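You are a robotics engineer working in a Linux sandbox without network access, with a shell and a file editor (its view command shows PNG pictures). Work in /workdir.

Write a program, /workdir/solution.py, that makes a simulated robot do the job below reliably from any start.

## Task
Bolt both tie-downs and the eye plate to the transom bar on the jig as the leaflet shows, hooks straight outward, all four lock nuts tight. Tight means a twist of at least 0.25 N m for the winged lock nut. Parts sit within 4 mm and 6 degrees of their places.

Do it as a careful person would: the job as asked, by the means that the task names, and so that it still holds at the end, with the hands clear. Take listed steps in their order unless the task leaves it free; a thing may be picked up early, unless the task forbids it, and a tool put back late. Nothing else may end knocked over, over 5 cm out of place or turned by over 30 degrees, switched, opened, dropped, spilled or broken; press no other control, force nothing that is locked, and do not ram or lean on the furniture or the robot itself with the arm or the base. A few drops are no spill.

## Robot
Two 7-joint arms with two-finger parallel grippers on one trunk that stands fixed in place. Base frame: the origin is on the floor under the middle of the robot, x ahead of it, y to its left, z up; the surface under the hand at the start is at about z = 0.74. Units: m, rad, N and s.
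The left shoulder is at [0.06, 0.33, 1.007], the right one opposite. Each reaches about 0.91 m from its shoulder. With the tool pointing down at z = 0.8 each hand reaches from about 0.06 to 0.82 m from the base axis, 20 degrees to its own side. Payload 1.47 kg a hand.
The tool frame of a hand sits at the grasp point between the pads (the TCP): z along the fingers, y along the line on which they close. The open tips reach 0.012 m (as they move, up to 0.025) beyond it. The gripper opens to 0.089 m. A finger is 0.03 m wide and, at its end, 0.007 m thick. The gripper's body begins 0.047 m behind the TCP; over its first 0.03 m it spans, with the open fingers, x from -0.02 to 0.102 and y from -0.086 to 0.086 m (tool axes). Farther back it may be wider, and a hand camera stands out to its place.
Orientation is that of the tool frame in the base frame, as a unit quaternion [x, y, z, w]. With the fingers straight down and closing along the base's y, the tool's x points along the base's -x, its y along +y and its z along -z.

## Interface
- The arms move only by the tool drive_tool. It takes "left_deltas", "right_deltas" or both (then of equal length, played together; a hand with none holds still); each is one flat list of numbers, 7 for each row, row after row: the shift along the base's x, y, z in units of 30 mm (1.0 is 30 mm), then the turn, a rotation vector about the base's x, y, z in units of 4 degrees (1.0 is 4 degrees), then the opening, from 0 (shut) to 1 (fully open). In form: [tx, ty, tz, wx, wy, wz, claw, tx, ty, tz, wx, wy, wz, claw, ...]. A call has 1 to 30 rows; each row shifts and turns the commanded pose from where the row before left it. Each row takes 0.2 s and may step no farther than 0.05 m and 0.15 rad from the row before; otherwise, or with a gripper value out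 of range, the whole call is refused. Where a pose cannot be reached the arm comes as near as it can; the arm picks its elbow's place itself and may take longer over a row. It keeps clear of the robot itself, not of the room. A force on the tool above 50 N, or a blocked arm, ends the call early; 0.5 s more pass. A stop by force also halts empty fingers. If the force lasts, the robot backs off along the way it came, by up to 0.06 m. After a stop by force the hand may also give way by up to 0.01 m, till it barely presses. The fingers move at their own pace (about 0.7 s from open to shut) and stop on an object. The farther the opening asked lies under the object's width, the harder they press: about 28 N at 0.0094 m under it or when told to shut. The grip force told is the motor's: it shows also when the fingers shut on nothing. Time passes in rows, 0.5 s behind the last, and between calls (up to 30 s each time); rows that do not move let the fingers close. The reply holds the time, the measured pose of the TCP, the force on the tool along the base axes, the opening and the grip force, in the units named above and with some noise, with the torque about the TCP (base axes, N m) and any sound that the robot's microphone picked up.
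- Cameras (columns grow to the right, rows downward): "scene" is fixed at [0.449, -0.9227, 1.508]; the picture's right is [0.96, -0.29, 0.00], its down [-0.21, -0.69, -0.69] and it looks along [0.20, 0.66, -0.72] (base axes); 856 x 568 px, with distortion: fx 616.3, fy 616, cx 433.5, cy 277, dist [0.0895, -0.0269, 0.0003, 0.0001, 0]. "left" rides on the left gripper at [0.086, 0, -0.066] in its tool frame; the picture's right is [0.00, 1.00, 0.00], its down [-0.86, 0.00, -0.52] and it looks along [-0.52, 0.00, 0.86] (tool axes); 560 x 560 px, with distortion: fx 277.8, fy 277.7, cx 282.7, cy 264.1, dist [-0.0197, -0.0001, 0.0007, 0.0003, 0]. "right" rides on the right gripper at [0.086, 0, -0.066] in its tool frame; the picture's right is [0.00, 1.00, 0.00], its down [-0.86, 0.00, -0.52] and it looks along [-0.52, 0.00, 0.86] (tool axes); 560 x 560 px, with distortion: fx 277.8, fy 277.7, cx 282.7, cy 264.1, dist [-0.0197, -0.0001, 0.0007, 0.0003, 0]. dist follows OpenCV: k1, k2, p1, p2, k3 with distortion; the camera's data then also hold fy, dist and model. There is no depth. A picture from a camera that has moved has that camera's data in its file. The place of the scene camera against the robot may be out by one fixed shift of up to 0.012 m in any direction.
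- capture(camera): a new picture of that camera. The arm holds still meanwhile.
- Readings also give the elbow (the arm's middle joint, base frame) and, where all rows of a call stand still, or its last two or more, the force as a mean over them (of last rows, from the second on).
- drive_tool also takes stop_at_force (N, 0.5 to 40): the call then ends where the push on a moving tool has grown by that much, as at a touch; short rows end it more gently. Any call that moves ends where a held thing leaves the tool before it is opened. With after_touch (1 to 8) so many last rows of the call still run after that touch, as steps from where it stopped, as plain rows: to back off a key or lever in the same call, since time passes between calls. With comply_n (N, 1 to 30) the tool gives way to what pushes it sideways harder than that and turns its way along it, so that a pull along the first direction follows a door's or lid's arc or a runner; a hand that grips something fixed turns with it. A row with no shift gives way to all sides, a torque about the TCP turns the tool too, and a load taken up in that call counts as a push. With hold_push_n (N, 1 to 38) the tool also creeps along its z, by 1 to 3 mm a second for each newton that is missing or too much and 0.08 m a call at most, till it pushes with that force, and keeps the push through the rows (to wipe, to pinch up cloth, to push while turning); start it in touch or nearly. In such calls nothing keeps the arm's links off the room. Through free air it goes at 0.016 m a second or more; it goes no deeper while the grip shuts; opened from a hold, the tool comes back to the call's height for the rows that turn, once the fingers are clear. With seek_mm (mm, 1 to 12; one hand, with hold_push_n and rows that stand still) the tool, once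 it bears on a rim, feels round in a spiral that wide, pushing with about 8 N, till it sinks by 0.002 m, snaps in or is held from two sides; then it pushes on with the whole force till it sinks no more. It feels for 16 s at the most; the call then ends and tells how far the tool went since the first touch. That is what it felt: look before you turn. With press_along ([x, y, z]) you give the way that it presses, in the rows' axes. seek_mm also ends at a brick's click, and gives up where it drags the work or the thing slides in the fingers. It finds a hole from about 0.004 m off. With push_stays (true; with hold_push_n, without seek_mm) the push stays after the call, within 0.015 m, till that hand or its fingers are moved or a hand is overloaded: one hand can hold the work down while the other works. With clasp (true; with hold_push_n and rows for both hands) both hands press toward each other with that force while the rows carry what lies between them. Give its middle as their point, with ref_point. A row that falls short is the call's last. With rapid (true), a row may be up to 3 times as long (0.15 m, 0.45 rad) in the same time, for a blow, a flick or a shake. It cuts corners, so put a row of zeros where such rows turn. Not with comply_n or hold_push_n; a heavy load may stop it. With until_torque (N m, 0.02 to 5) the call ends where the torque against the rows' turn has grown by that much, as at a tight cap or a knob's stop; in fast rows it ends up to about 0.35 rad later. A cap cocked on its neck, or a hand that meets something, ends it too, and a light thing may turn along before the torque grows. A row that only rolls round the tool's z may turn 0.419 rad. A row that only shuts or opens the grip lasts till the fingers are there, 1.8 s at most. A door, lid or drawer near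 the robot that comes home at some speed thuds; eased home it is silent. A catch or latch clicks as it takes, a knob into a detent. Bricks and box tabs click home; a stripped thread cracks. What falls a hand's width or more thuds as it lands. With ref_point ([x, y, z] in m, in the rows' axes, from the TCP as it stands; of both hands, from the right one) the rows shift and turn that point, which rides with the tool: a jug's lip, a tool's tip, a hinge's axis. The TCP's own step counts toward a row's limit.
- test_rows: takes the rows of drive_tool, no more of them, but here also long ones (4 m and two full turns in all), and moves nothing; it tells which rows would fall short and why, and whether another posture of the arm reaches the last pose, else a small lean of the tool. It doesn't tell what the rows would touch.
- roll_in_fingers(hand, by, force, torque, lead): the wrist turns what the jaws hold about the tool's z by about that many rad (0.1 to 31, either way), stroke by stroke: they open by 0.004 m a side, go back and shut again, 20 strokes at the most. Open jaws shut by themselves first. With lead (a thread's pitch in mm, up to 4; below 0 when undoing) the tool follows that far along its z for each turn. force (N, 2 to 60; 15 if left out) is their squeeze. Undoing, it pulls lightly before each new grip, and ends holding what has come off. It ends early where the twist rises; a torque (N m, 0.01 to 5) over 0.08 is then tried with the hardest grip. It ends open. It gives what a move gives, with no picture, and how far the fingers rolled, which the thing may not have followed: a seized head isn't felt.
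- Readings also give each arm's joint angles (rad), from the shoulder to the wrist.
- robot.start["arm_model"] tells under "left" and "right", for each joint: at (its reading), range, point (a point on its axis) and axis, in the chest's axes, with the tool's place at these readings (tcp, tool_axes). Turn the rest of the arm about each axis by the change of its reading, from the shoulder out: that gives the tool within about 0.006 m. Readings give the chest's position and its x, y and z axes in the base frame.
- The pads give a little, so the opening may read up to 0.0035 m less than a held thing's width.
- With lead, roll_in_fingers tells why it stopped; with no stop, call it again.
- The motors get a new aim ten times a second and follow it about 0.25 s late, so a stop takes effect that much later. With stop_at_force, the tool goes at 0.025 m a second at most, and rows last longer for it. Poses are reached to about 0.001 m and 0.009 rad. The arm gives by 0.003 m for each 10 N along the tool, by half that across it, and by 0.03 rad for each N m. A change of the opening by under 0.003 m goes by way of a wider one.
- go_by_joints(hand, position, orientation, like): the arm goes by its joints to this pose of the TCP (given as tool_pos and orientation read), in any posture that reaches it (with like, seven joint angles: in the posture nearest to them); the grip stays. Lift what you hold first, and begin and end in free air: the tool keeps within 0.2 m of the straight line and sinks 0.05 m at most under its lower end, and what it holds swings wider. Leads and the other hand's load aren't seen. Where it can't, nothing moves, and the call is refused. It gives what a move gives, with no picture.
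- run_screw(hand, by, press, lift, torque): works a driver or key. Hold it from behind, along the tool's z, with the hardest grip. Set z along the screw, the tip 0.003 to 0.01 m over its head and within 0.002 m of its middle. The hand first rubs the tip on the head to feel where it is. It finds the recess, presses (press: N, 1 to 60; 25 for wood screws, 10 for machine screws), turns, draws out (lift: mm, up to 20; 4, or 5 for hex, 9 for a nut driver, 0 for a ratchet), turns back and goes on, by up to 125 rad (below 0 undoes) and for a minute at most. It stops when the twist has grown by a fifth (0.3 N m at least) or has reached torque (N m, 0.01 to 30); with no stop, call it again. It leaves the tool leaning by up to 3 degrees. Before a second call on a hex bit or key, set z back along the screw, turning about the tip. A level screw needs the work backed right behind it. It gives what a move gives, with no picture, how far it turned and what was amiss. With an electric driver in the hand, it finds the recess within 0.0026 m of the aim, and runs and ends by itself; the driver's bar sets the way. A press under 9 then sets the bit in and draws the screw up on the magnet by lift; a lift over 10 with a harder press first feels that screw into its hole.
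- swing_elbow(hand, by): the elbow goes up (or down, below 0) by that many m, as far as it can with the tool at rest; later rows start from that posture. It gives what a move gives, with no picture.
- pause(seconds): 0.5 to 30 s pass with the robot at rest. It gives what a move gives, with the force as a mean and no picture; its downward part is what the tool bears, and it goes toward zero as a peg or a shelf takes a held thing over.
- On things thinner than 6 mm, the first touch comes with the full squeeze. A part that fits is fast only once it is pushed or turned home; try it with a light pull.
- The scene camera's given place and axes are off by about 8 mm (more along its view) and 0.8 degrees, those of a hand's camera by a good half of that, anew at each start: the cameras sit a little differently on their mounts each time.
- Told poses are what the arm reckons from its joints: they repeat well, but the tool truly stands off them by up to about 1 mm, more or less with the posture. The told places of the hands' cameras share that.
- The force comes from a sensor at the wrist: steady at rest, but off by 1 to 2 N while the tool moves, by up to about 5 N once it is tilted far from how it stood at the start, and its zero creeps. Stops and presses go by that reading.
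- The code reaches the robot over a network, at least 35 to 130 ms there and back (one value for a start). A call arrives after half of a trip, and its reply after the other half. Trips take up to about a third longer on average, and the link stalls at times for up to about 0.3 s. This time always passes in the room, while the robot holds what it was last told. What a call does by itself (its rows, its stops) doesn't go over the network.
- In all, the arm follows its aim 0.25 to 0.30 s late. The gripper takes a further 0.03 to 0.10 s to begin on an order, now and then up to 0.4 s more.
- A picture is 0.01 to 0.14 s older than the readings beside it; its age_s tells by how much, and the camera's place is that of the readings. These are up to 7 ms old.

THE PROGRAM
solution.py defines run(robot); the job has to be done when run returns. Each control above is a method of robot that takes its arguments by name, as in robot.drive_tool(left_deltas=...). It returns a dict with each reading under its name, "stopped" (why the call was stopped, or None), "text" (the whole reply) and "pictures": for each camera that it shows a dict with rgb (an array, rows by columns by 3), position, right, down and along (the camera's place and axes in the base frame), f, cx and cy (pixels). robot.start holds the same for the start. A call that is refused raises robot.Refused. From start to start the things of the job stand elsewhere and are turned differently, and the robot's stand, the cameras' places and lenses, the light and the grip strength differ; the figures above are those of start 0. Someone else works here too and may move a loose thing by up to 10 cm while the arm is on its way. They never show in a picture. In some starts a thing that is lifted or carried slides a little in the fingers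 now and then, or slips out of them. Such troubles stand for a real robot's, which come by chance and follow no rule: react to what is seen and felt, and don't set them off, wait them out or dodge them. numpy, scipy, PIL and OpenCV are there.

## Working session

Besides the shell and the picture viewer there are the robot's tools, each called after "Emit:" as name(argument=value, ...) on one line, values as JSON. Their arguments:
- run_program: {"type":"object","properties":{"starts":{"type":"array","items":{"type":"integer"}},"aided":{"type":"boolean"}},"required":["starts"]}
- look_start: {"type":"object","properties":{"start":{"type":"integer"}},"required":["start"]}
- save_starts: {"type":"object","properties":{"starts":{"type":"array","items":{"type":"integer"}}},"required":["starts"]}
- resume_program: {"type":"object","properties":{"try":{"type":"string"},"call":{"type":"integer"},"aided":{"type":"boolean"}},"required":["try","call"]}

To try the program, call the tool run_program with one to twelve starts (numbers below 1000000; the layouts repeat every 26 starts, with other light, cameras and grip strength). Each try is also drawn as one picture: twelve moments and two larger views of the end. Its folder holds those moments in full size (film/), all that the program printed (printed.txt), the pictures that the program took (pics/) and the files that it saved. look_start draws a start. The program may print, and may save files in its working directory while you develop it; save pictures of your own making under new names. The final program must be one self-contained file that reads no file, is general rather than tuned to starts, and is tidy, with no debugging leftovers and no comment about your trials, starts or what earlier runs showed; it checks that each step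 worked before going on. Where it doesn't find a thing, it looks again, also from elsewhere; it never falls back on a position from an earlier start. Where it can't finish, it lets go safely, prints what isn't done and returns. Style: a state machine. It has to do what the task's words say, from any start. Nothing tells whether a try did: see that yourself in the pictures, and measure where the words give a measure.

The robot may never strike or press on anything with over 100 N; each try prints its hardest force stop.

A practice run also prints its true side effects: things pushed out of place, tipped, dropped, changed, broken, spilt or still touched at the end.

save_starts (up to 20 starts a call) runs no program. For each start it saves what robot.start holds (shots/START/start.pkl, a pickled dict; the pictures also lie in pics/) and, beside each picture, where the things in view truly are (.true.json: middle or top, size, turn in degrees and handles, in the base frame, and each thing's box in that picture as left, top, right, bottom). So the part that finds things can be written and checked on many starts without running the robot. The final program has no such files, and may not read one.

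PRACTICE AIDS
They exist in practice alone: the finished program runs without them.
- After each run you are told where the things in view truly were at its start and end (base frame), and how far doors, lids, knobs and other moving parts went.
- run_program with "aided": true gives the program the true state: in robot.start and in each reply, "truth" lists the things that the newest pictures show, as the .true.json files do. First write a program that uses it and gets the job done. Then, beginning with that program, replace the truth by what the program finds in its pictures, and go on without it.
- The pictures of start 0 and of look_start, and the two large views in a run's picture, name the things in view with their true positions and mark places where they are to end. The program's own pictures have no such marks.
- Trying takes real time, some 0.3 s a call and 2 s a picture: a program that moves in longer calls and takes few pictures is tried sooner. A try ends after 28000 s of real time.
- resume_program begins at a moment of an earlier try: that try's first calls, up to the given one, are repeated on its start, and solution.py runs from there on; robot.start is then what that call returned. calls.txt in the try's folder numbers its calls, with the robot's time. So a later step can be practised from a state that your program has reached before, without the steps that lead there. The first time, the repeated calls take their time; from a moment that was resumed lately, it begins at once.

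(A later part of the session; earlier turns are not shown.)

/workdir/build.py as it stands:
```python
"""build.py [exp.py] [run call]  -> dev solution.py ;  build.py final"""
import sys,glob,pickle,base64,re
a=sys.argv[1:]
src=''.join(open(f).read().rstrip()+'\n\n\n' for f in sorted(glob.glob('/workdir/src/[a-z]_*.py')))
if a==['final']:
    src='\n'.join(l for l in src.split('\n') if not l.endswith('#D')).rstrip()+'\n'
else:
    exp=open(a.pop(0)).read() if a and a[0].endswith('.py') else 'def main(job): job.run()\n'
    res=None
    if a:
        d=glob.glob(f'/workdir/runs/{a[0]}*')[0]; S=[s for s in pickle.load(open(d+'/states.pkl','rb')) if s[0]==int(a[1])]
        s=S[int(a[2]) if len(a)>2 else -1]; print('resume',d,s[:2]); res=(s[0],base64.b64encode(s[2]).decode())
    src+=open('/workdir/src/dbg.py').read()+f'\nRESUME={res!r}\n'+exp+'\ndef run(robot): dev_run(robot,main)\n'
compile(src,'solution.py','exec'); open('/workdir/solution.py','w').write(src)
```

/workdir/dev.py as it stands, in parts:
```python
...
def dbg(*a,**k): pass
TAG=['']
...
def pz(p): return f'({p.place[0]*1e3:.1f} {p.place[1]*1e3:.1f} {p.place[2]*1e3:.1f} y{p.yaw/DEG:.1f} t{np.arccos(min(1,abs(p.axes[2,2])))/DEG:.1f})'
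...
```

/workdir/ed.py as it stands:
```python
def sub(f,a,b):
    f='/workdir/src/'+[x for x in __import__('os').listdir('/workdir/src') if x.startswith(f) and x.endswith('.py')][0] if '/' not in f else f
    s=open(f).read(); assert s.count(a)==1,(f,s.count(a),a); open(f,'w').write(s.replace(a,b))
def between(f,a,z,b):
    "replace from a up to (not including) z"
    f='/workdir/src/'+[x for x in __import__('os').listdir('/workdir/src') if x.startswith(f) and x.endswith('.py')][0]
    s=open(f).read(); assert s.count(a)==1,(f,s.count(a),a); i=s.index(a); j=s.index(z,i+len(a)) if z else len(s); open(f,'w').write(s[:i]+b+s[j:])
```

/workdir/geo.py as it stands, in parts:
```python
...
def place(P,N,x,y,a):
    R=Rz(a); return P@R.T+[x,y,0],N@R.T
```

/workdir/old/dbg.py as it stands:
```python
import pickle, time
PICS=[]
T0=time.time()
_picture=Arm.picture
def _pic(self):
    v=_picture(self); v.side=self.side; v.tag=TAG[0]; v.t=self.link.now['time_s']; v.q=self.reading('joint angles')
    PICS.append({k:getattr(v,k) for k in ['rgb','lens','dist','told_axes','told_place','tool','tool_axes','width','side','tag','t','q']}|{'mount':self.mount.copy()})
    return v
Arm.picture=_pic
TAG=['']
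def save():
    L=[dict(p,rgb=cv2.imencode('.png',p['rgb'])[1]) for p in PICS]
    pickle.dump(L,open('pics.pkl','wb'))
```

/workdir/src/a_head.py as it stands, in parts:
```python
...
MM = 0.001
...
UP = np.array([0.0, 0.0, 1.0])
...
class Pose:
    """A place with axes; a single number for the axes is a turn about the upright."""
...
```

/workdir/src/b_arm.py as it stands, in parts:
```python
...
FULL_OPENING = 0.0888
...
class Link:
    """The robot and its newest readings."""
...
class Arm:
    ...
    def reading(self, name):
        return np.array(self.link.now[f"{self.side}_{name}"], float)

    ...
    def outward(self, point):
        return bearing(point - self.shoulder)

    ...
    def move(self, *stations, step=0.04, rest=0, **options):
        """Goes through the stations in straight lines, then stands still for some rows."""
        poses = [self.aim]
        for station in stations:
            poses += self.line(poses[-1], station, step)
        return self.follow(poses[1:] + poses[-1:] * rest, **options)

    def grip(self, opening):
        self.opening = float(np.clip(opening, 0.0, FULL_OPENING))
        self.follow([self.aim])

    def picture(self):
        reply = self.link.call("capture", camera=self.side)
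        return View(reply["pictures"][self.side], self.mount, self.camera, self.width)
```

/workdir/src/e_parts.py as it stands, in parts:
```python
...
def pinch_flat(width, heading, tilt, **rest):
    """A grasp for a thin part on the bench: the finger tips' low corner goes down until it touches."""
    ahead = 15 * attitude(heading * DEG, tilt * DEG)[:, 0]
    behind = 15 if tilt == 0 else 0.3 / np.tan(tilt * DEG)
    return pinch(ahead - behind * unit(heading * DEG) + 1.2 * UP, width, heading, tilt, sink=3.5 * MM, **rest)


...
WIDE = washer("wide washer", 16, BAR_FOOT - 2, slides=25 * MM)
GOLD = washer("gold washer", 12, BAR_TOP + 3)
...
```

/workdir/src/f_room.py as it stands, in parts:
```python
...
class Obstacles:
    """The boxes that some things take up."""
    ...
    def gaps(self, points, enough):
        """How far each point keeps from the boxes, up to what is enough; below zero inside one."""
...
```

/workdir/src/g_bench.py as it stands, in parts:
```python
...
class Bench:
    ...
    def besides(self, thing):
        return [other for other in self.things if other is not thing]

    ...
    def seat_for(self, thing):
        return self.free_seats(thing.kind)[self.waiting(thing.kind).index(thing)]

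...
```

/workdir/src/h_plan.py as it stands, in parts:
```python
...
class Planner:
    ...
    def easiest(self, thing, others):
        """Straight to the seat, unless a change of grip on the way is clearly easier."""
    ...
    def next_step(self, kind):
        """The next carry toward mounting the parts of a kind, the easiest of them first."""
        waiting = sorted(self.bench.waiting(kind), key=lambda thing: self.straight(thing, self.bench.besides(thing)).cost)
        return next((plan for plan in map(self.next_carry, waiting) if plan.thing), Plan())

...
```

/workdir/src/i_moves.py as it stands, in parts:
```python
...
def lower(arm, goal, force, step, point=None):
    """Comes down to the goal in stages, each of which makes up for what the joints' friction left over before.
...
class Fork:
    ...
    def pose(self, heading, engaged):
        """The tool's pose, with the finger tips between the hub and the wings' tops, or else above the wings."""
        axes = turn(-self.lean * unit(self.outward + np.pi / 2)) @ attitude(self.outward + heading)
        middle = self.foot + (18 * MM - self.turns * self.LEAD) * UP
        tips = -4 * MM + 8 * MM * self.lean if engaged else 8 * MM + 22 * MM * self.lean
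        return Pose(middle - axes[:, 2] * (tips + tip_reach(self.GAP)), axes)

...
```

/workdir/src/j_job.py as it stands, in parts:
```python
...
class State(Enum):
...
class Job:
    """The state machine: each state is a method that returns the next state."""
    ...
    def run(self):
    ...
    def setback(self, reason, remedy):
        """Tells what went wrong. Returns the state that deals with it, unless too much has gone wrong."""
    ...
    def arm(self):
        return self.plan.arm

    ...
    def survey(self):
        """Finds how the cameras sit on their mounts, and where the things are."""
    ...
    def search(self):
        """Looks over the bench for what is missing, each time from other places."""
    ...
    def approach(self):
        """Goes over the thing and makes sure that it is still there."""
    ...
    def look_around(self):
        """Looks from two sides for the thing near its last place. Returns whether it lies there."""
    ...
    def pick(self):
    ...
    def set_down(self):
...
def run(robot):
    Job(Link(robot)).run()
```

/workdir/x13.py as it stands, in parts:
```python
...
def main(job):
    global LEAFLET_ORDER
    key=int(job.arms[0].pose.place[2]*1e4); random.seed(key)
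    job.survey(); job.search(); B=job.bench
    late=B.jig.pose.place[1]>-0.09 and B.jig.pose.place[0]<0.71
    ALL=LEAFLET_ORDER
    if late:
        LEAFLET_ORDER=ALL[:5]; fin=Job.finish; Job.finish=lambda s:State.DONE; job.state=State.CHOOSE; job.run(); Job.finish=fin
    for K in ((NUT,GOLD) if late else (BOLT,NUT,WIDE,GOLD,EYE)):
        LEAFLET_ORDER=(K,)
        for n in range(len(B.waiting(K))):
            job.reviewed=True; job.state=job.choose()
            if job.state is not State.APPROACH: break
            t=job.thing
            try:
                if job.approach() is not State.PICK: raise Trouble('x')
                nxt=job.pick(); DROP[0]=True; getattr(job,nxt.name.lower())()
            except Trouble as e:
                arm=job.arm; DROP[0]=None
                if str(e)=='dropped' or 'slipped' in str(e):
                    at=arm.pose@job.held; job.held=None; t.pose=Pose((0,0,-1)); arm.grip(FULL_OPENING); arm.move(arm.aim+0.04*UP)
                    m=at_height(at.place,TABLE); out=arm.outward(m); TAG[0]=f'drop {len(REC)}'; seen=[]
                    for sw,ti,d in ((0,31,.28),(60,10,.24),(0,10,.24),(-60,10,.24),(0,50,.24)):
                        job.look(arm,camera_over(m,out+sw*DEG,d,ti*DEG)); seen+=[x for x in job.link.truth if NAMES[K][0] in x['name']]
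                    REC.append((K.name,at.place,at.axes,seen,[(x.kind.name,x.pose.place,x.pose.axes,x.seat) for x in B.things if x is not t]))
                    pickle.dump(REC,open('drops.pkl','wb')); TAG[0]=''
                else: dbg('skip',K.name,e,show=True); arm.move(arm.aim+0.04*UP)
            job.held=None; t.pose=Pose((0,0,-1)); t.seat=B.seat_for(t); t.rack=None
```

```bash
cd /workdir; export OMP_NUM_THREADS=1; python3 - <<'EOF'
from ed import *
between('/workdir/x13.py' if 0 else 'j_','def run(robot):','', 'def run(robot):\n    Job(Link(robot)).run()\n')
s=open('x13.py').read()
s=s.replace("""                    pickle.dump(REC,open('drops.pkl','wb')); TAG[0]=''
""","""                    pickle.dump(REC,open('drops.pkl','wb')); TAG[0]=''
                    if K in (WIDE,GOLD) and n%2==0:
                        t.pose=at; job.state=State.LOCATE; job.setbacks=0; srch=Job.search
                        for _ in range(12):
                            if job.state not in (State.LOCATE,State.CHOOSE,State.APPROACH,State.PICK,State.RECOVER,State.ALIGN,State.INSERT): break
                            job.reviewed=True; TAG[0]='again '+job.state.name
                            if job.state is State.CHOOSE:
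                                job.plan=job.planner.easiest(t,B.besides(t)); job.state=State.APPROACH
                                if job.plan.thing is None: break
                                dbg('----- again',K.name,job.plan.seat,pz(job.plan.grasp.tool),job.plan.cost); continue
                            try: job.state=getattr(job,job.state.name.lower())()
                            except Trouble as e2: job.state=job.setback(e2,State.RECOVER)
                        dbg('again ended',K.name,job.state.name,show=True)
                        if job.held: job.arm.grip(FULL_OPENING)
                        if t not in B.things: B.things.append(t)
""")
open('x13.py','w').write(s)
EOF
python3 -u fake.py 0 0 && python3 build.py x13.py
```

```text
done: all parts are mounted and all four nuts are tight
== layout 0 seed 0 calls 708 setbacks 0 37 s
```

Emit:
run_program(starts=[65,34,31,53,30,33], aided=true)

```text
start 65: the program ran to its end; ended at 709 s after 433 calls; force stops 0; side effects: none; picture: runs/026_start65/film.png
truly, at the start (base frame, m): short hex bolt middle [0.621, 0.122, 0.777], turned -72.0 degrees; wide backing washer middle [0.683, 0.348, 0.76], turned -102.0 degrees; small gold washer middle [0.648, -0.136, 0.76], turned -96.0 degrees; short hex bolt middle [0.634, 0.082, 0.777], turned -72.0 degrees; wide backing washer middle [0.673, 0.299, 0.76], turned -102.0 degrees; small gold washer middle [0.643, -0.178, 0.76], turned -96.0 degrees; short hex bolt middle [0.646, 0.042, 0.777], turned -72.0 degrees; wide backing washer middle [0.663, 0.25, 0.76], turned -102.0 degrees; small gold washer middle [0.639, -0.221, 0.76], turned -96.0 degrees; short hex bolt middle [0.659, 0.002, 0.777], turned -72.0 degrees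; wide backing washer middle [0.652, 0.201, 0.76], turned -102.0 degrees; small gold washer middle [0.634, -0.264, 0.76], turned -96.0 degrees; transom bar middle [0.839, -0.036, 0.759], turned -77.0 degrees; gold eye plate middle [0.586, -0.464, 0.761], turned 64.0 degrees; retractable tie-down middle [0.774, 0.39, 0.771], turned -96.0 degrees; retractable tie-down middle [0.812, -0.456, 0.771], turned -34.0 degrees
truly, at the end (base frame, m): short hex bolt middle [0.629, 0.044, 0.756], turned 91.0 degrees; wide backing washer middle [0.72, 0.293, 0.741], turned -67.0 degrees; small gold washer middle [0.669, -0.091, 0.741], turned -88.0 degrees; short hex bolt middle [0.633, 0.083, 0.777], turned -77.0 degrees; wide backing washer middle [0.673, 0.301, 0.76], turned -103.0 degrees; small gold washer middle [0.644, -0.177, 0.76], turned -97.0 degrees; short hex bolt middle [0.679, -0.164, 0.75], turned 148.0 degrees; wide backing washer middle [0.736, -0.014, 0.76], turned -94.0 degrees; small gold washer middle [0.638, -0.221, 0.76], turned -85.0 degrees; short hex bolt middle [0.667, -0.042, 0.771], turned -69.0 degrees; wide backing washer middle [0.652, 0.203, 0.76], turned -102.0 degrees; small gold washer middle [0.738, -0.181, 0.761], turned -68.0 degrees; transom bar middle [0.839, -0.036, 0.759], turned -77.0 degrees; gold eye plate middle [0.586, -0.464, 0.761], turned 64.0 degrees; retractable tie-down middle [0.774, 0.39, 0.771], turned -96.0 degrees; retractable tie-down middle [0.812, -0.456, 0.771], turned -34.0 degrees
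[244 436s] located wide washer (690.8 203.2 834.7 y63.9 t0.6) (716.7 291.3 740.0 y7.9 t0.0) TRUE[ 1.3 -1.3  0. ] y-74.9 t180
pick: the fingers did not close on the wide washer
[255 451s] recover False (716.3 291.3 740.0 y7.9 t0.0) TRUE[ 2.7 -0.3  0. ] y-72.9 t180
[259 456s] located wide washer (716.3 291.3 740.0 y7.9 t0.0) (718.5 292.8 740.0 y0.5 t0.0) TRUE[ 0.5 -1.8  0. ] y-65.5 t180
pick: the fingers did not close on the wide washer
[270 470s] recover False (718.2 292.5 740.0 y0.5 t0.0) TRUE[1.8 0.5 0. ] y-67.5 t180
[274 475s] located wide washer (718.2 292.5 740.0 y0.5 t0.0) (719.0 294.6 740.0 y4.3 t0.0) TRUE[ 1.  -1.6  0. ] y-71.3 t180
[274 475s] again ended wide washer APPROACH
approach: the wide washer is not where it was seen
[277 479s] skip wide washer x
[304 517s] located wide washer (700.3 55.7 836.7 y49.7 t0.3) (680.4 147.6 740.0 y-0.0 t0.0) TRUE[ 0.6 -1.6  0. ] y75.0 t0
[324 547s] again ended wide washer CHECK_BOLT
[374 625s] located gold washer (656.6 -239.5 833.9 y85.5 t0.0) (632.8 -263.5 759.0 y82.9 t0.0) TRUE[-0.8 -0.5  0. ] y7.1 t0
[394 651s] again ended gold washer CHECK
ution.py", line 1909, in follow
    raise Trouble('dropped')
<run_path>.Trouble: dropped

During handling of the above exception, another exception occurred:

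Traceback (most recent call last):
  File "solution.py", line 1889, in dev_run
    try: main(job)
         ~~~~^^^^^
  File "solution.py", line 1935, in main
    job.look(arm,camera_over(m,out+sw*DEG,d,ti*DEG)); seen+=[x for x in job.link.truth if NAMES[K][0] in x['name']]
    ~~~~~~~~^^^^^^^^^^^^^^^^^^^^^^^^^^^^^^^^^^^^^^^^
  File "solution.py", line 1441, in look
    self.go(arm, pose)
    ~~~~~~~^^^^^^^^^^^
  File "solution.py", line 1431, in go
    travel(arm, goal, Obstacles(self.bench.things))
    ~~~~~~^^^^^^^^^^^^^^^^^^^^^^^^^^^^^^^^^^^^^^^^^
  File "solution.py", line 1234, in travel
    raise Trouble(f"the {arm.side} arm did not get to where it was sent")
<run_path>.Trouble: the right arm did not get to where it was sent

real 1129 sim 708.6 calls 433 pics 130

start 34: the program ran to its end; ended at 891 s after 526 calls; force stops 0; side effects: none; picture: runs/026_start34/film.png
truly, at the start (base frame, m): short hex bolt middle [0.533, 0.038, 0.777], turned -67.0 degrees; wide backing washer middle [0.567, 0.346, 0.76], turned -89.0 degrees; small gold washer middle [0.547, -0.175, 0.76], turned -78.0 degrees; short hex bolt middle [0.549, -0.001, 0.777], turned -67.0 degrees; wide backing washer middle [0.568, 0.296, 0.76], turned -89.0 degrees; small gold washer middle [0.556, -0.217, 0.76], turned -78.0 degrees; short hex bolt middle [0.566, -0.04, 0.777], turned -67.0 degrees; wide backing washer middle [0.569, 0.246, 0.76], turned -89.0 degrees; small gold washer middle [0.565, -0.259, 0.76], turned -78.0 degrees; short hex bolt middle [0.582, -0.078, 0.777], turned -67.0 degrees; wide backing washer middle [0.569, 0.196, 0.76], turned -89.0 degrees; small gold washer middle [0.575, -0.301, 0.76], turned -78.0 degrees; transom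 bar middle [0.812, -0.058, 0.759], turned -91.0 degrees; gold eye plate middle [0.728, -0.624, 0.761], turned -9.0 degrees; retractable tie-down middle [0.645, 0.246, 0.771], turned -87.0 degrees; retractable tie-down middle [0.785, -0.489, 0.771], turned 7.0 degrees
truly, at the end (base frame, m): short hex bolt middle [0.64, -0.049, 0.746], turned 171.0 degrees; wide backing washer middle [0.567, 0.347, 0.76], turned -80.0 degrees; small gold washer middle [0.646, -0.006, 0.746], turned -7.0 degrees; short hex bolt middle [0.585, -0.004, 0.752], turned -109.0 degrees; wide backing washer middle [0.568, 0.295, 0.76], turned -87.0 degrees; small gold washer middle [0.685, -0.067, 0.76], turned -42.0 degrees; short hex bolt middle [0.568, -0.042, 0.777], turned -44.0 degrees; wide backing washer middle [0.629, 0.039, 0.741], turned -66.0 degrees; small gold washer middle [0.684, -0.158, 0.76], turned -71.0 degrees; short hex bolt middle [0.629, -0.284, 0.746], turned 4.0 degrees; wide backing washer middle [0.651, -0.22, 0.747], turned 169.0 degrees; small gold washer middle [0.574, -0.299, 0.76], turned -95.0 degrees; transom bar middle [0.812, -0.058, 0.759], turned -91.0 degrees; gold eye plate middle [0.693, -0.468, 0.785], turned 22.0 degrees; retractable tie-down middle [0.645, 0.246, 0.771], turned -87.0 degrees; retractable tie-down middle [0.785, -0.489, 0.771], turned 7.0 degrees
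[251 450s] located wide washer (649.9 -235.5 838.1 y19.8 t0.5) (651.9 -218.0 740.0 y11.9 t0.0) TRUE[-0.9 -2.   6. ] y-22.9 t23
[251 450s] again ended wide washer APPROACH
[301 529s] located wide washer (653.6 -60.7 836.5 y119.9 t0.3) (628.8 41.5 740.0 y0.0 t0.0) TRUE[ 0.2 -0.5  0. ] y-67.0 t0
pick: the fingers did not close on the wide washer
[314 557s] recover False (629.8 42.2 740.0 y0.0 t0.0) TRUE[-0.8 -0.2  0. ] y-67.0 t0
[318 563s] located wide washer (629.8 42.2 740.0 y0.0 t0.0) (629.5 42.7 740.0 y5.7 t0.0) TRUE[-0.5 -0.7  0. ] y-72.7 t0
pick: the fingers did not close on the wide washer
[329 580s] recover False (629.8 42.5 740.0 y5.7 t0.0) TRUE[-0.8 -3.5  0. ] y-71.7 t0
[333 585s] located wide washer (629.8 42.5 740.0 y5.7 t0.0) (629.4 40.1 740.0 y-8.3 t0.0) TRUE[-0.4 -1.1  0. ] y-57.7 t0
[333 585s] again ended wide washer APPROACH
[383 666s] located gold washer (568.9 -192.8 832.5 y107.7 t0.2) (556.1 -215.1 759.0 y102.2 t0.0) TRUE[ 0.9 -0.9  0. ] y-10.2 t0
[405 695s] again ended gold washer CHECK
[455 773s] located gold washer (631.5 -195.7 835.6 y115.5 t0.5) (566.6 -256.7 759.0 y102.2 t0.0) TRUE[-0.6 -0.3  0. ] y-9.2 t0
[479 810s] again ended gold washer CHECK
real 1427 sim 891.3 calls 526 pics 156

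start 31: the program ran to its end; ended at 502 s after 285 calls; force stops 0; side effects: none; picture: runs/026_start31/film.png
truly, at the start (base frame, m): short hex bolt middle [0.574, 0.02, 0.777], turned -100.0 degrees; wide backing washer middle [0.634, 0.243, 0.76], turned -109.0 degrees; small gold washer middle [0.555, -0.223, 0.76], turned -89.0 degrees; short hex bolt middle [0.567, -0.022, 0.777], turned -100.0 degrees; wide backing washer middle [0.618, 0.195, 0.76], turned -109.0 degrees; small gold washer middle [0.556, -0.266, 0.76], turned -89.0 degrees; short hex bolt middle [0.559, -0.063, 0.777], turned -100.0 degrees; wide backing washer middle [0.601, 0.148, 0.76], turned -109.0 degrees; small gold washer middle [0.557, -0.309, 0.76], turned -89.0 degrees; short hex bolt middle [0.551, -0.104, 0.777], turned -100.0 degrees; wide backing washer middle [0.585, 0.101, 0.76], turned -109.0 degrees; small gold washer middle [0.557, -0.352, 0.76], turned -89.0 degrees; transom bar middle [0.813, -0.163, 0.759], turned 89.0 degrees; gold eye plate middle [0.769, -0.482, 0.761], turned 4.0 degrees; retractable tie-down middle [0.762, 0.25, 0.771], turned -57.0 degrees; retractable tie-down middle [0.767, -0.559, 0.771], turned 4.0 degrees
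truly, at the end (base frame, m): short hex bolt middle [0.686, 0.009, 0.752], turned -168.0 degrees; wide backing washer middle [0.634, 0.243, 0.76], turned -109.0 degrees; small gold washer middle [0.551, -0.223, 0.76], turned -89.0 degrees; short hex bolt middle [0.605, -0.084, 0.751], turned -12.0 degrees; wide backing washer middle [0.617, 0.195, 0.76], turned -113.0 degrees; small gold washer middle [0.552, -0.266, 0.76], turned -89.0 degrees; short hex bolt middle [0.611, -0.263, 0.746], turned -172.0 degrees; wide backing washer middle [0.649, -0.098, 0.747], turned -32.0 degrees; small gold washer middle [0.554, -0.309, 0.76], turned -89.0 degrees; short hex bolt middle [0.552, -0.104, 0.777], turned -84.0 degrees; wide backing washer middle [0.685, -0.285, 0.761], turned -162.0 degrees; small gold washer middle [0.555, -0.352, 0.76], turned -89.0 degrees; transom bar middle [0.813, -0.163, 0.759], turned 89.0 degrees; gold eye plate middle [0.769, -0.482, 0.761], turned 4.0 degrees; retractable tie-down middle [0.762, 0.25, 0.771], turned -57.0 degrees; retractable tie-down middle [0.767, -0.559, 0.771], turned 4.0 degrees
approach: the wing nut is not where it was seen
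[158 289s] skip wing nut x
[229 404s] located wide washer (638.1 -215.2 835.8 y21.2 t1.5) (646.1 -172.9 740.0 y0.2 t0.0) TRUE[-1.1 -0.1  5. ] y29.8 t18
[251 441s] again ended wide washer CHECK_BOLT
[284 501s] skip wide washer the wide washer is not in the fingers
d
    raise Trouble(f"the {self.kind.name} is not in the fingers")
<run_path>.Trouble: the wide washer is not in the fingers

During handling of the above exception, another exception occurred:

Traceback (most recent call last):
  File "solution.py", line 1889, in dev_run
    try: main(job)
         ~~~~^^^^^
  File "solution.py", line 1952, in main
    else: dbg('skip',K.name,e,show=True); arm.move(arm.aim+0.04*UP)
                                          ~~~~~~~~^^^^^^^^^^^^^^^^^
  File "solution.py", line 267, in move
    return self.follow(poses[1:] + poses[-1:] * rest, **options)
           ~~~~~~~~~~~^^^^^^^^^^^^^^^^^^^^^^^^^^^^^^^^^^^^^^^^^^
  File "solution.py", line 1910, in follow
    return _follow(self,poses,**o)
  File "solution.py", line 257, in follow
    raise Trouble("the part has slipped out of the fingers")
<run_path>.Trouble: the part has slipped out of the fingers

real 812 sim 502.2 calls 285 pics 85

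start 53: the program ran to its end; ended at 1139 s after 656 calls; force stops 0; side effects: none; picture: runs/026_start53/film.png
truly, at the start (base frame, m): short hex bolt middle [0.6, 0.162, 0.777], turned -98.0 degrees; wide backing washer middle [0.66, 0.424, 0.76], turned -93.0 degrees; small gold washer middle [0.559, -0.101, 0.76], turned -97.0 degrees; short hex bolt middle [0.594, 0.121, 0.777], turned -98.0 degrees; wide backing washer middle [0.657, 0.374, 0.76], turned -93.0 degrees; small gold washer middle [0.553, -0.144, 0.76], turned -97.0 degrees; short hex bolt middle [0.588, 0.079, 0.777], turned -98.0 degrees; wide backing washer middle [0.654, 0.324, 0.76], turned -93.0 degrees; small gold washer middle [0.548, -0.187, 0.76], turned -97.0 degrees; short hex bolt middle [0.582, 0.037, 0.777], turned -98.0 degrees; wide backing washer middle [0.651, 0.275, 0.76], turned -93.0 degrees; small gold washer middle [0.542, -0.229, 0.76], turned -97.0 degrees; transom bar middle [0.803, 0.044, 0.759], turned -94.0 degrees; gold eye plate middle [0.676, -0.254, 0.761], turned -143.0 degrees; retractable tie-down middle [0.813, 0.436, 0.771], turned 175.0 degrees; retractable tie-down middle [0.74, -0.415, 0.771], turned 0.0 degrees
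truly, at the end (base frame, m): short hex bolt middle [0.685, 0.105, 0.785], turned -92.0 degrees; small gold washer middle [0.626, 0.037, 0.741], turned -84.0 degrees; short hex bolt middle [0.685, 0.033, 0.785], turned -90.0 degrees; small gold washer middle [0.553, -0.144, 0.76], turned -97.0 degrees; short hex bolt middle [0.685, -0.064, 0.785], turned -90.0 degrees; small gold washer middle [0.646, -0.147, 0.745], turned 121.0 degrees; short hex bolt middle [0.685, -0.135, 0.785], turned -87.0 degrees; small gold washer middle [0.606, -0.185, 0.741], turned -74.0 degrees; transom bar middle [0.685, -0.015, 0.781], turned -90.0 degrees; gold eye plate middle [0.686, -0.015, 0.821], turned -90.0 degrees; retractable tie-down middle [0.684, 0.194, 0.831], turned 90.0 degrees; retractable tie-down middle [0.687, -0.225, 0.831], turned -89.0 degrees; winged lock nut middle [0.674, -0.34, 0.751], turned -175.0 degrees; winged lock nut middle [0.641, -0.225, 0.747], turned -93.0 degrees; winged lock nut middle [0.803, -0.275, 0.751], turned -119.0 degrees; winged lock nut middle [0.579, -0.026, 0.751], turned -45.0 degrees
done: all parts are mounted and all four nuts are tight
[528 925s] located gold washer (656.8 89.1 836.4 y79.6 t0.3) (627.8 33.0 740.0 y-0.0 t0.0) TRUE[-0.8 -1.   0. ] y-85.0 t0
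pick: the fingers did not close on the gold washer
[542 958s] recover False (626.8 32.8 740.0 y-0.0 t0.0) TRUE[ 0.2 -0.8  0. ] y-83.0 t0
[547 968s] located gold washer (626.8 32.8 740.0 y-0.0 t0.0) (625.9 33.7 740.0 y0.0 t0.0) TRUE[ 1.1 -1.7  0. ] y-83.0 t0
pick: the fingers did not close on the gold washer
[558 983s] recover False (625.9 33.5 740.0 y0.0 t0.0) TRUE[0.1 3.5 0. ] y-84.0 t0
[562 988s] located gold washer (625.9 33.5 740.0 y0.0 t0.0) (625.8 38.9 740.0 y-0.1 t0.0) TRUE[ 0.2 -1.9  0. ] y-83.9 t0
[562 988s] again ended gold washer APPROACH
[614 1073s] located gold washer (652.9 -147.0 837.0 y99.5 t0.2) (583.9 -180.0 740.0 y-4.4 t0.0) TRUE[ 0.1 -1.   1. ] y-79.6 t5
align: the part has slipped out of the fingers
[630 1101s] recover False (652.0 -145.8 836.6 y-0.3 t0.4) TRUE[ -6.   -1.2 -92.6] y-58.7 t158
[634 1105s] located gold washer (652.0 -145.8 836.6 y-0.3 t0.4) (646.3 -146.9 740.0 y-9.6 t0.0) TRUE[-0.3 -0.1  4. ] y-49.4 t158
[634 1105s] again ended gold washer APPROACH
real 2125 sim 1138.5 calls 656 pics 168

start 30: the program ran to its end; ended at 1154 s after 686 calls; force stops 0; side effects: none; picture: runs/026_start30/film.png
truly, at the start (base frame, m): short hex bolt middle [0.611, 0.205, 0.777], turned -104.0 degrees; wide backing washer middle [0.604, 0.477, 0.76], turned -110.0 degrees; small gold washer middle [0.542, 0.011, 0.76], turned -83.0 degrees; short hex bolt middle [0.601, 0.164, 0.777], turned -104.0 degrees; wide backing washer middle [0.587, 0.43, 0.76], turned -110.0 degrees; small gold washer middle [0.547, -0.032, 0.76], turned -83.0 degrees; short hex bolt middle [0.591, 0.123, 0.777], turned -104.0 degrees; wide backing washer middle [0.569, 0.383, 0.76], turned -110.0 degrees; small gold washer middle [0.552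, -0.075, 0.76], turned -83.0 degrees; short hex bolt middle [0.58, 0.083, 0.777], turned -104.0 degrees; wide backing washer middle [0.552, 0.336, 0.76], turned -110.0 degrees; small gold washer middle [0.557, -0.118, 0.76], turned -83.0 degrees; transom bar middle [0.794, 0.106, 0.759], turned 86.0 degrees; gold eye plate middle [0.576, -0.372, 0.761], turned 24.0 degrees; retractable tie-down middle [0.761, 0.479, 0.771], turned -139.0 degrees; retractable tie-down middle [0.88, -0.372, 0.771], turned 12.0 degrees
truly, at the end (base frame, m): short hex bolt middle [0.685, 0.155, 0.785], turned -90.0 degrees; small gold washer middle [0.607, 0.114, 0.752], turned 29.0 degrees; short hex bolt middle [0.685, 0.083, 0.785], turned -90.0 degrees; small gold washer middle [0.629, -0.064, 0.741], turned -48.0 degrees; short hex bolt middle [0.685, -0.013, 0.785], turned -90.0 degrees; small gold washer middle [0.596, -0.083, 0.741], turned 148.0 degrees; short hex bolt middle [0.685, -0.085, 0.785], turned -90.0 degrees; small gold washer middle [0.685, -0.084, 0.804], turned 7.0 degrees; transom bar middle [0.684, 0.036, 0.781], turned 90.0 degrees; gold eye plate middle [0.685, 0.036, 0.821], turned 90.0 degrees; retractable tie-down middle [0.684, 0.245, 0.831], turned 90.0 degrees; retractable tie-down middle [0.685, -0.175, 0.831], turned -90.0 degrees; winged lock nut middle [0.58, -0.175, 0.751], turned 47.0 degrees; winged lock nut middle [0.635, 0.096, 0.751], turned 166.0 degrees; winged lock nut middle [0.619, -0.163, 0.751], turned 22.0 degrees; winged lock nut middle [0.608, -0.252, 0.747], turned 32.0 degrees
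check_bolt: the bolt does not stand upright
done: all parts are mounted and all four nuts are tight
[558 949s] located gold washer (653.9 -67.2 836.9 y110.0 t0.2) (604.8 -112.1 740.0 y0.0 t0.0) TRUE[1.2 2.1 0. ] y6.0 t180
[581 984s] again ended gold washer CHECK
[631 1067s] located gold washer (654.9 -67.9 836.8 y130.0 t0.1) (594.2 -87.3 740.0 y0.0 t0.0) TRUE[0.8 2.3 0. ] y-26.0 t180
pick: the part has slipped out of the fingers
[643 1088s] recover False (595.0 -85.4 740.0 y0.0 t0.0) 
[647 1093s] located gold washer (595.0 -85.4 740.0 y0.0 t0.0) (595.4 -84.1 740.0 y0.0 t0.0) 
pick: the fingers did not close on the gold washer
[658 1108s] recover False (594.9 -84.0 740.0 y0.0 t0.0) TRUE[1.1 1.  0. ] y-32.0 t180
[662 1113s] located gold washer (594.9 -84.0 740.0 y0.0 t0.0) (596.1 -83.0 740.0 y0.0 t0.0) TRUE[-0.1 -0.   0. ] y-32.0 t180
[662 1113s] again ended gold washer APPROACH
real 2124 sim 1154.2 calls 686 pics 169

start 33: the program ran to its end; ended at 1065 s after 618 calls; force stops 0; side effects: none; picture: runs/026_start33/film.png
truly, at the start (base frame, m): short hex bolt middle [0.585, 0.111, 0.777], turned -111.0 degrees; wide backing washer middle [0.604, 0.399, 0.76], turned -104.0 degrees; small gold washer middle [0.572, -0.144, 0.76], turned -92.0 degrees; short hex bolt middle [0.57, 0.072, 0.777], turned -111.0 degrees; wide backing washer middle [0.592, 0.351, 0.76], turned -104.0 degrees; small gold washer middle [0.57, -0.187, 0.76], turned -92.0 degrees; short hex bolt middle [0.555, 0.033, 0.777], turned -111.0 degrees; wide backing washer middle [0.58, 0.302, 0.76], turned -104.0 degrees; small gold washer middle [0.569, -0.23, 0.76], turned -92.0 degrees; short hex bolt middle [0.539, -0.006, 0.777], turned -111.0 degrees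; wide backing washer middle [0.568, 0.254, 0.76], turned -104.0 degrees; small gold washer middle [0.567, -0.273, 0.76], turned -92.0 degrees; transom bar middle [0.8, -0.063, 0.759], turned -99.0 degrees; gold eye plate middle [0.744, -0.375, 0.761], turned -6.0 degrees; retractable tie-down middle [0.709, 0.363, 0.771], turned 101.0 degrees; retractable tie-down middle [0.805, -0.476, 0.771], turned 9.0 degrees
truly, at the end (base frame, m): short hex bolt middle [0.685, 0.055, 0.785], turned -90.0 degrees; small gold washer middle [0.612, -0.065, 0.741], turned -103.0 degrees; short hex bolt middle [0.685, -0.017, 0.785], turned -90.0 degrees; small gold washer middle [0.569, -0.188, 0.76], turned -90.0 degrees; short hex bolt middle [0.685, -0.113, 0.785], turned -150.0 degrees; small gold washer middle [0.685, -0.186, 0.804], turned -82.0 degrees; short hex bolt middle [0.685, -0.185, 0.785], turned -150.0 degrees; small gold washer middle [0.629, -0.218, 0.741], turned -77.0 degrees; transom bar middle [0.685, -0.066, 0.781], turned -90.0 degrees; gold eye plate middle [0.686, -0.066, 0.821], turned -90.0 degrees; retractable tie-down middle [0.686, 0.145, 0.831], turned 90.0 degrees; retractable tie-down middle [0.686, -0.276, 0.831], turned -90.0 degrees; winged lock nut middle [0.607, -0.226, 0.748], turned 118.0 degrees; winged lock nut middle [0.604, -0.228, 0.748], turned -52.0 degrees; winged lock nut middle [0.609, -0.446, 0.751], turned 16.0 degrees; winged lock nut middle [0.58, -0.343, 0.751], turned -118.0 degrees
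done: all parts are mounted and all four nuts are tight
approach: the wing nut is not where it was seen
[462 816s] skip wing nut x
[491 865s] located gold washer (655.5 35.0 835.7 y80.1 t0.4) (611.2 -64.6 740.0 y-0.0 t0.0) TRUE[-1.2  0.6  0. ] y75.0 t0
pick: the fingers did not close on the gold washer
[502 880s] recover False (611.4 -64.9 740.0 y-0.0 t0.0) TRUE[-0.4  0.9  0. ] y77.0 t0
[506 884s] located gold washer (611.4 -64.9 740.0 y-0.0 t0.0) (612.1 -65.2 740.0 y0.0 t0.0) TRUE[-1.1  1.2  0. ] y77.0 t0
pick: the fingers did not close on the gold washer
[520 909s] recover False (611.4 -64.5 740.0 y0.0 t0.0) TRUE[ 0.6 -0.5  0. ] y77.0 t0
[524 917s] located gold washer (611.4 -64.5 740.0 y0.0 t0.0) (612.2 -64.7 740.0 y3.0 t0.0) TRUE[-0.2 -0.3  0. ] y74.0 t0
[524 917s] again ended gold washer APPROACH
[574 996s] located gold washer (652.2 -192.9 836.3 y90.2 t0.3) (570.2 -231.8 759.0 y87.9 t0.0) TRUE[-1.2  0.8  0. ] y9.1 t0
[596 1032s] again ended gold washer CHECK
real 2006 sim 1065.2 calls 618 pics 161
```

```bash
cd /workdir; for d in runs/026*; do echo == $d; grep -A9 -- '----- again' $d/log.txt | grep -E 'again [wg]|down|grip|lifted|stopped|hover' | sed -e 's/TRUE/T/' | cut -c1-150; done; grep -B3 -A8 'does not stand' runs/026_start30/log.txt | cut -c1-170; grep 'way out' runs/026*/log.txt | grep -v '\[0. 0. 0.\]'; grep mount runs/026*/log.txt | cut -c1-110
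```

```text
== runs/026_start30
[558 949s] ----- again gold washer 0 (6.5 2.4 29.2 y20.0 t15.0) 4.19
[563 960s] hover (604.8 -112.1 740.0 y0.0 t0.0) (605.4 -110.2 740.0 y0.0 t0.0) 0.92 T[0.6 0.2 0. ] y6.0 t180
[567 966s] down [-0.4  -0.55 -1.15]
[568 967s] grip 23.10 24.00 [-0.2 -0.1  0.6] 12.1
[570 969s] lifted 23.10 T[ 0.2  0.1 -0.1] y6.2 t180
[631 1067s] ----- again gold washer 0 (6.5 2.4 29.2 y20.0 t15.0) 4.19
[636 1078s] hover (594.2 -87.3 740.0 y0.0 t0.0) (595.0 -85.4 740.0 y0.0 t0.0) 0.92 T[-0.   0.4  0. ] y-26.0 t180
[640 1084s] down [ 0.36 -0.1  -1.15]
[641 1086s]   stopped: stopped in row 1 (right hand): the held thing left the tool; the commanded pose is now the measured one
[647 1093s] ----- again gold washer 0 (0.0 0.0 26.1 y20.0 t0.0) 3.97
[650 1098s] hover (595.4 -84.1 740.0 y0.0 t0.0) (594.9 -84.0 740.0 y0.0 t0.0) 0.94 
[654 1104s] down [-0.54  0.1  -1.12]
[655 1105s] grip 18.50 24.00 [-0.4 -1.2  3.3] 0.5
[662 1113s] ----- again gold washer 0 (6.0 3.5 29.2 y30.0 t15.0) 4.19
[667 1124s] hover (541.9 8.2 759.0 y96.6 t0.0) (541.8 8.4 759.0 y96.6 t0.0) 0.88 T[0.2 1.6 0. ] y0.4 t0
[670 1129s] down [0.05 0.37 0.36]
[671 1131s] grip 24.40 24.00 [-0.6  1.1 -0.6] 19.4
[673 1132s] lifted 24.40 T[ 0.1  0.8 -0.3] y0.4 t2
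== runs/026_start31
[229 404s] ----- again wide washer 0 (0.2 0.0 30.0 y0.0 t30.0) 5.65
[234 416s] hover (646.1 -172.9 740.0 y0.2 t0.0) (645.8 -173.7 740.0 y0.2 t0.0) 0.50 T[-0.8  0.7  5. ] y29.8 t18
[238 422s] down [-1.07  0.16  0.64]
[239 423s] grip 31.10 32.00 [-0.7  0.3  1.9] 12.4
[241 425s] lifted 31.10 T[-1.4  0.3  4.7] y26.6 t17
== runs/026_start33
[491 865s] ----- again gold washer 3 (6.0 3.5 29.2 y30.0 t15.0) 4.19
[494 870s] hover (611.2 -64.6 740.0 y-0.0 t0.0) (611.4 -64.9 740.0 y-0.0 t0.0) 0.92 T[-1.4  0.9  0. ] y75.0 t0
[498 876s] down [ 0.33  0.08 -1.15]
[499 877s] grip 18.10 24.00 [0.1 0.5 2.5] 0.4
[506 884s] ----- again gold washer 3 (0.0 0.0 26.1 y-150.0 t0.0) 4.22
[512 898s] hover (612.1 -65.2 740.0 y0.0 t0.0) (611.4 -64.5 740.0 y0.0 t0.0) 0.90 T[-0.4  0.5  0. ] y77.0 t0
[516 905s] down [-0.38 -0.34 -1.12]
[517 906s] grip 18.80 24.00 [-1.1  0.6  3.2] 0.9
[524 917s] ----- again gold washer 3 (5.3 -4.4 29.2 y-40.0 t15.0) 4.19
[529 928s] hover (568.2 -273.6 759.0 y88.0 t0.0) (567.4 -273.9 759.0 y88.0 t0.0) 0.97 T[-1.4  0.9  0. ] y0.0 t0
[532 933s] down [ 0.81 -0.47  0.06]
[533 934s] grip 23.90 24.00 [ 0.  -0.1 -0.2] 14.4
[535 936s] lifted 23.90 T[ 0.1  0.1 -0.1] y0.1 t0
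[574 996s] ----- again gold washer 0 (0.2 -1.2 24.2 y-80.0 t20.0) 2.80
[579 1009s] hover (570.2 -231.8 759.0 y87.9 t0.0) (570.1 -231.9 759.0 y87.9 t0.0) 0.97 T[-1.1  0.9  0. ] y9.1 t0
[582 1014s] down [-0.18 -0.06 -0.64]
[583 1015s] grip 23.20 24.00 [-0.2  0.  -0.3] 13.5
[585 1017s] lifted 23.20 T[-1.9  0.3  0.6] y11.3 t1
== runs/026_start34
[301 529s] ----- again wide washer 2 (0.0 0.0 25.8 y10.0 t0.0) 0.24
[306 542s] hover (628.8 41.5 740.0 y0.0 t0.0) (629.8 42.2 740.0 y0.0 t0.0) 0.85 T[-0.8 -1.2  0. ] y-67.0 t0
[310 549s] down [-0.01  0.01 -1.45]
[311 554s] grip 26.40 32.00 [-0.9 -1.5  4. ] 0.0
[318 563s] ----- again wide washer 2 (0.0 0.0 25.8 y0.0 t0.0) 0.26
[321 568s] hover (629.5 42.7 740.0 y5.7 t0.0) (629.8 42.5 740.0 y5.7 t0.0) 0.85 T[-0.8 -0.5  0. ] y-72.7 t0
[325 575s] down [ 0.43  0.14 -1.55]
[326 576s] grip 26.80 32.00 [-1.7  0.   4.6] 0.4
[333 585s] ----- again wide washer 2 (0.0 0.0 25.8 y10.0 t0.0) 0.28
[338 595s] hover (567.4 297.1 759.0 y90.8 t0.0) (567.2 296.6 759.0 y90.8 t0.0) 0.85 T[ 0.8 -0.6  0. ] y0.2 t0
[341 600s] down [-0.06  0.06  0.41]
[342 601s] grip 30.40 32.00 [-1.4 -0.6 -0.4] 13.9
[344 603s] lifted 30.40 T[0.9 0.3 0.6] y-0.0 t1
[383 666s] ----- again gold washer 2 (-1.2 -0.2 24.2 y-170.0 t20.0) 0.08
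[386 670s] hover (556.1 -215.1 759.0 y102.2 t0.0) (556.5 -215.4 759.0 y102.2 t0.0) 0.95 T[ 0.5 -0.6  0. ] y-10.2 t0
[389 675s] down [ 0.31  0.9  -0.54]
[390 676s] grip 23.10 24.00 [-2.3 -0.3 -0.4] 18.5
[392 678s] lifted 23.10 T[ 0. -1. -0.] y-8.9 t1
[455 773s] ----- again gold washer 1 (-0.2 -1.2 24.2 y-100.0 t20.0) 0.13
[460 785s] hover (566.6 -256.7 759.0 y102.2 t0.0) (566.6 -256.6 759.0 y102.2 t0.0) 0.93 T[-0.6 -0.4  0. ] y-9.2 t0
[463 790s] down [ 0.33 -1.18  0.06]
[464 791s] grip 23.10 24.00 [-0.6  0.5  0. ] 16.2
[466 793s] lifted 23.10 T[-0.3 -0.1  0.5] y-9.3 t2
== runs/026_start53
[528 925s] ----- again gold washer 3 (0.0 0.0 26.1 y180.0 t0.0) 5.07
[534 943s] hover (627.8 33.0 740.0 y-0.0 t0.0) (626.8 32.8 740.0 y-0.0 t0.0) 0.81 T[ 0.2 -0.8  0. ] y-85.0 t0
[538 950s] down [-0.53  0.47 -1.52]
[539 956s] grip 18.40 24.00 [0.  0.2 2.5] 0.0
[547 968s] ----- again gold washer 3 (6.9 0.0 29.2 y0.0 t15.0) 5.54
[550 973s] hover (625.9 33.7 740.0 y0.0 t0.0) (625.9 33.5 740.0 y0.0 t0.0) 0.93 T[ 1.1 -1.5  0. ] y-83.0 t0
[554 979s] down [ 0.12 -0.57 -1.45]
[555 980s] grip 18.40 24.00 [0.1 0.1 2.8] 0.1
[562 988s] ----- again gold washer 3 (6.9 0.0 29.2 y0.0 t15.0) 5.51
[567 1000s] hover (542.8 -228.2 759.0 y82.5 t0.0) (542.6 -228.9 759.0 y82.5 t0.0) 0.85 T[-0.6 -0.1  0. ] y0.5 t0
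[570 1005s] down [-0.31  0.2  -0.54]
[571 1006s] grip 23.90 24.00 [-0.8  0.4  0.3] 16.0
[573 1008s] lifted 23.90 T[-0.6 -0.3 -0.3] y0.5 t1
[614 1073s] ----- again gold washer 0 (6.5 2.4 29.2 y20.0 t15.0) 5.50
[619 1087s] hover (583.9 -180.0 740.0 y-4.4 t0.0) (584.1 -180.2 740.0 y-4.4 t0.0) 0.75 T[-0.1 -0.8  1. ] y-79.6 t5
[623 1093s] down [ 0.64 -0.26 -1.45]
[624 1094s] grip 23.90 24.00 [-0.4  0.6  0.5] 13.0
[626 1096s] lifted 23.90 T[-0.3  0.8  1.2] y-79.6 t5
[627 1099s]   stopped: stopped in row 10 (right hand): the held thing left the tool; the commanded pose is now the measured one
== runs/026_start65
[244 436s] ----- again wide washer 2 (0.2 0.0 30.0 y0.0 t30.0) 3.56
[247 441s] hover (716.7 291.3 740.0 y7.9 t0.0) (716.3 291.3 740.0 y7.9 t0.0) 0.67 T[ 1.7 -1.3  0. ] y-74.9 t180
[251 447s] down [-0.08 -0.08 -1.86]
[252 448s] grip 24.80 32.00 [ 0.5 -1.   2.9] 0.4
[259 456s] ----- again wide washer 2 (0.2 0.0 30.0 y10.0 t30.0) 3.72
[262 460s] hover (718.5 292.8 740.0 y0.5 t0.0) (718.2 292.5 740.0 y0.5 t0.0) 0.71 T[ 0.8 -1.5  0. ] y-65.5 t180
[266 466s] down [ 0.53 -0.11 -1.56]
[267 468s] grip 27.10 32.00 [-0.3 -1.2  3.6] 0.6
[274 475s] ----- again wide washer 2 (0.2 0.0 30.0 y10.0 t30.0) 4.49
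[277 479s] hover (671.6 300.0 759.0 y78.2 t0.0) (671.7 299.7 759.0 y78.2 t0.0) 0.30 T[ 2.3 -1.7  3. ] y-2.2 t25
[281 483s] hover (661.4 251.0 759.0 y78.2 t0.0) (661.2 251.6 759.0 y78.2 t0.0) 0.82 T[ 1.8 -1.6  0. ] y-0.2 t0
[304 517s] ----- again wide washer 2 (0.2 -0.1 30.0 y-20.0 t30.0) 3.24
[307 520s] hover (680.4 147.6 740.0 y-0.0 t0.0) (680.1 147.7 740.0 y-0.0 t0.0) 0.85 T[ 0.9 -1.7  0. ] y75.0 t0
[311 527s] down [-0.12  0.44 -1.66]
[312 528s] grip 30.40 32.00 [ 0.6 -0.5  2. ] 10.4
[314 530s] lifted 30.40 T[ 2.  -0.4 -0.3] y74.3 t0
[374 625s] ----- again gold washer 0 (0.2 -1.2 24.2 y-80.0 t20.0) 0.08
[377 629s] hover (632.8 -263.5 759.0 y82.9 t0.0) (633.3 -263.4 759.0 y82.9 t0.0) 0.85 T[-1.3 -0.6  0. ] y7.1 t0
[380 634s] down [ 0.14  0.8  -0.04]
[381 634s] grip 23.20 24.00 [0.5 0.1 0.3] 13.7
[383 636s] lifted 23.20 T[-1.6  0.   0.6] y9.0 t1
[60 114s] check bolt [-3.87  2.01  0.  ] 0.00 0.62 TRUE[-9.7  4.9  0.9] y0.0 t21
[62 117s] check bolt [ 3.62 -0.83  0.  ] 0.00 0.50 TRUE[-9.7  4.9  0.9] y0.0 t21
[64 122s] check bolt [-1.46  0.89  0.  ] 0.00 0.56 TRUE[-9.7  4.9  0.9] y0.0 t21
[64 122s] SETBACK CHECK_BOLT the bolt does not stand upright
[88 160s] check bolt [-0.44  0.49  0.  ] 0.00 0.94 TRUE[ 0.3  2.9 -0.1] y0.0 t0
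[88 160s] ----- bolt 2 left (0.8 4.3 60.1 y-100.0 t20.0) 0.02 (684.6 82.5 753.6 y90.0 t0.0)
[91 163s]   pinpoint [-0.65  0.18  0.  ] [0.09 0.05 0.  ] 33 71
[91 163s] hover (600.9 162.1 746.0 y75.8 t0.0) (600.3 162.3 746.0 y75.8 t0.0) 0.82 TRUE[ 0.7  1.7 -0.5] y0.2 t0
[94 168s] down [-0.84  0.09  0.14]
[95 169s] grip 9.20 9.50 [-0.5 -0.2 -0.1] 19.9
[97 171s] lifted 9.20 TRUE[0.7 1.4 0.1] y-0.9 t0
[99 175s]   pinpoint [-0.2 -2.1  0. ] [-0.03  0.02  0.  ] 32 62
runs/026_start30/log.txt:[16 31s] mount [-1.01  1.12 -7.89] [ 0.29 -0.08  0.21] 1454
runs/026_start30/log.txt:[34 65s] mount [-1.45 -0.49  6.85] [-0.2   0.34 -0.44] 3721
runs/026_start31/log.txt:[16 31s] mount [ 1.45 -1.03 -7.04] [-0.05 -0.14  0.18] 1819
runs/026_start31/log.txt:[34 64s] mount [-2.78  2.25  0.23] [-0.54  0.11  0.2 ] 1469
runs/026_start33/log.txt:[16 31s] mount [ 3.68 -2.03 -9.29] [0.35 0.44 0.13] 1439
runs/026_start33/log.txt:[34 65s] mount [ 3.98 -1.66  2.37] [-0.37 -0.16 -0.35] 1352
runs/026_start34/log.txt:[16 30s] mount [-3.8   0.59  2.13] [-0.44 -0.16 -0.15] 2156
runs/026_start34/log.txt:[34 65s] mount [1.53 3.31 3.77] [-0.65  0.17 -0.24] 1029
runs/026_start53/log.txt:[16 31s] mount [-2.6  -1.1   0.95] [0.47 0.05 0.31] 1546
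runs/026_start53/log.txt:[34 65s] mount [-3.95 -1.73 10.01] [-0.23 -0.21  0.81] 1643
runs/026_start65/log.txt:[16 30s] mount [-0.86 -0.36 -1.82] [0.24 0.18 0.05] 1158
runs/026_start65/log.txt:[34 64s] mount [-4.03  2.58 -2.06] [ 0.18  0.66 -0.06] 685
```

```bash
cd /workdir; export OMP_NUM_THREADS=1; cat > x14.py <<'EOF'
# flat pinch variants
import random
def main(job):
    key=int(job.arms[0].pose.place[2]*1e4); random.seed(key)
    job.survey(); job.search(); B=job.bench
    for K in (GOLD,WIDE):
        job.plan=job.planner.next_step(K); t=job.thing; arm=job.arm
        job.approach(); job.pick()
        O=Obstacles(B.besides(t)); S=B.spots
        g=O.gaps(S+0.005*UP,0.09); d=np.hypot(*(S-arm.shoulder).T[:2]); spot=S[np.argmax(g-np.abs(d-0.56)*0.4)]
        job.plan.goal=Pose(spot,(arm.pose@job.held).yaw); job.plan.seat=None; job.set_down()
        combos=list(product((0,8,20,35),(0,1.5,4),('direct','staged','light'))); random.shuffle(combos)
        for tilt,press,how in combos[:18]:
            W=2*K.blocks[0][1,0]/0.9
            try:
                t.pose=Pose(t.pose.place,arm.outward(t.pose.place)); gr=job.plan.grasp=pinch_flat(W/MM,0,tilt,room=7)
                if job.approach() is not State.PICK:
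                    if not job.look_around(): break
                    t.pose=Pose(t.pose.place,arm.outward(t.pose.place)); job.approach()
                tool=t.pose@gr.tool
                if not lower(arm,tool,5,4*MM): arm.move(arm.aim-gr.sink*UP,step=.5*MM,stop_at_force=3)
                if press: arm.move(arm.aim-press*MM*UP,rest=1)
                f0=arm.reading('ft_force')[2]; z0=(arm.pose.place-tool.place)[2]/MM; ws=[]
                for w in dict(direct=[-5.5],staged=[1.5,-2,-5.5],light=[.5,-3])[how]:
                    arm.grip(W+w*MM); ws.append(round((arm.width-W)/MM,1))
                f1=arm.reading('ft_force')[2]; gf=arm.reading('grip_force'); ok=arm.width>W-2*MM
                if random.random()<.3: TAG[0]=f'gripped {ok} {tilt}'; arm.picture(); TAG[0]=''
                arm.move(arm.aim+0.03*UP,step=0.005); ok2=arm.width>W-2*MM
                arm.move(arm.aim+0.05*UP,arm.aim+0.05*UP+[0,.06,0],arm.aim+0.05*UP-[0,.06,0],arm.aim,step=.04); ok3=arm.width>W-2*MM
                dbg('TRIAL',K.name[:4],tilt,press,how,int(ok),int(ok2),int(ok3),ws,z0,f0,f1,gf)
                arm.move(tool+1.5*MM*UP,step=.01,rest=1)
            except Trouble as e:
                dbg('TRIAL',K.name[:4],tilt,press,how,0,0,0,e)
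            try: arm.grip(W+8*MM); arm.move(arm.aim+0.03*UP)
            except Trouble: arm.grip(W+8*MM); arm.move(arm.aim+0.03*UP)
        t.seat=B.seat_for(t)
EOF
python3 build.py x14.py
```

```text
(no output)
```

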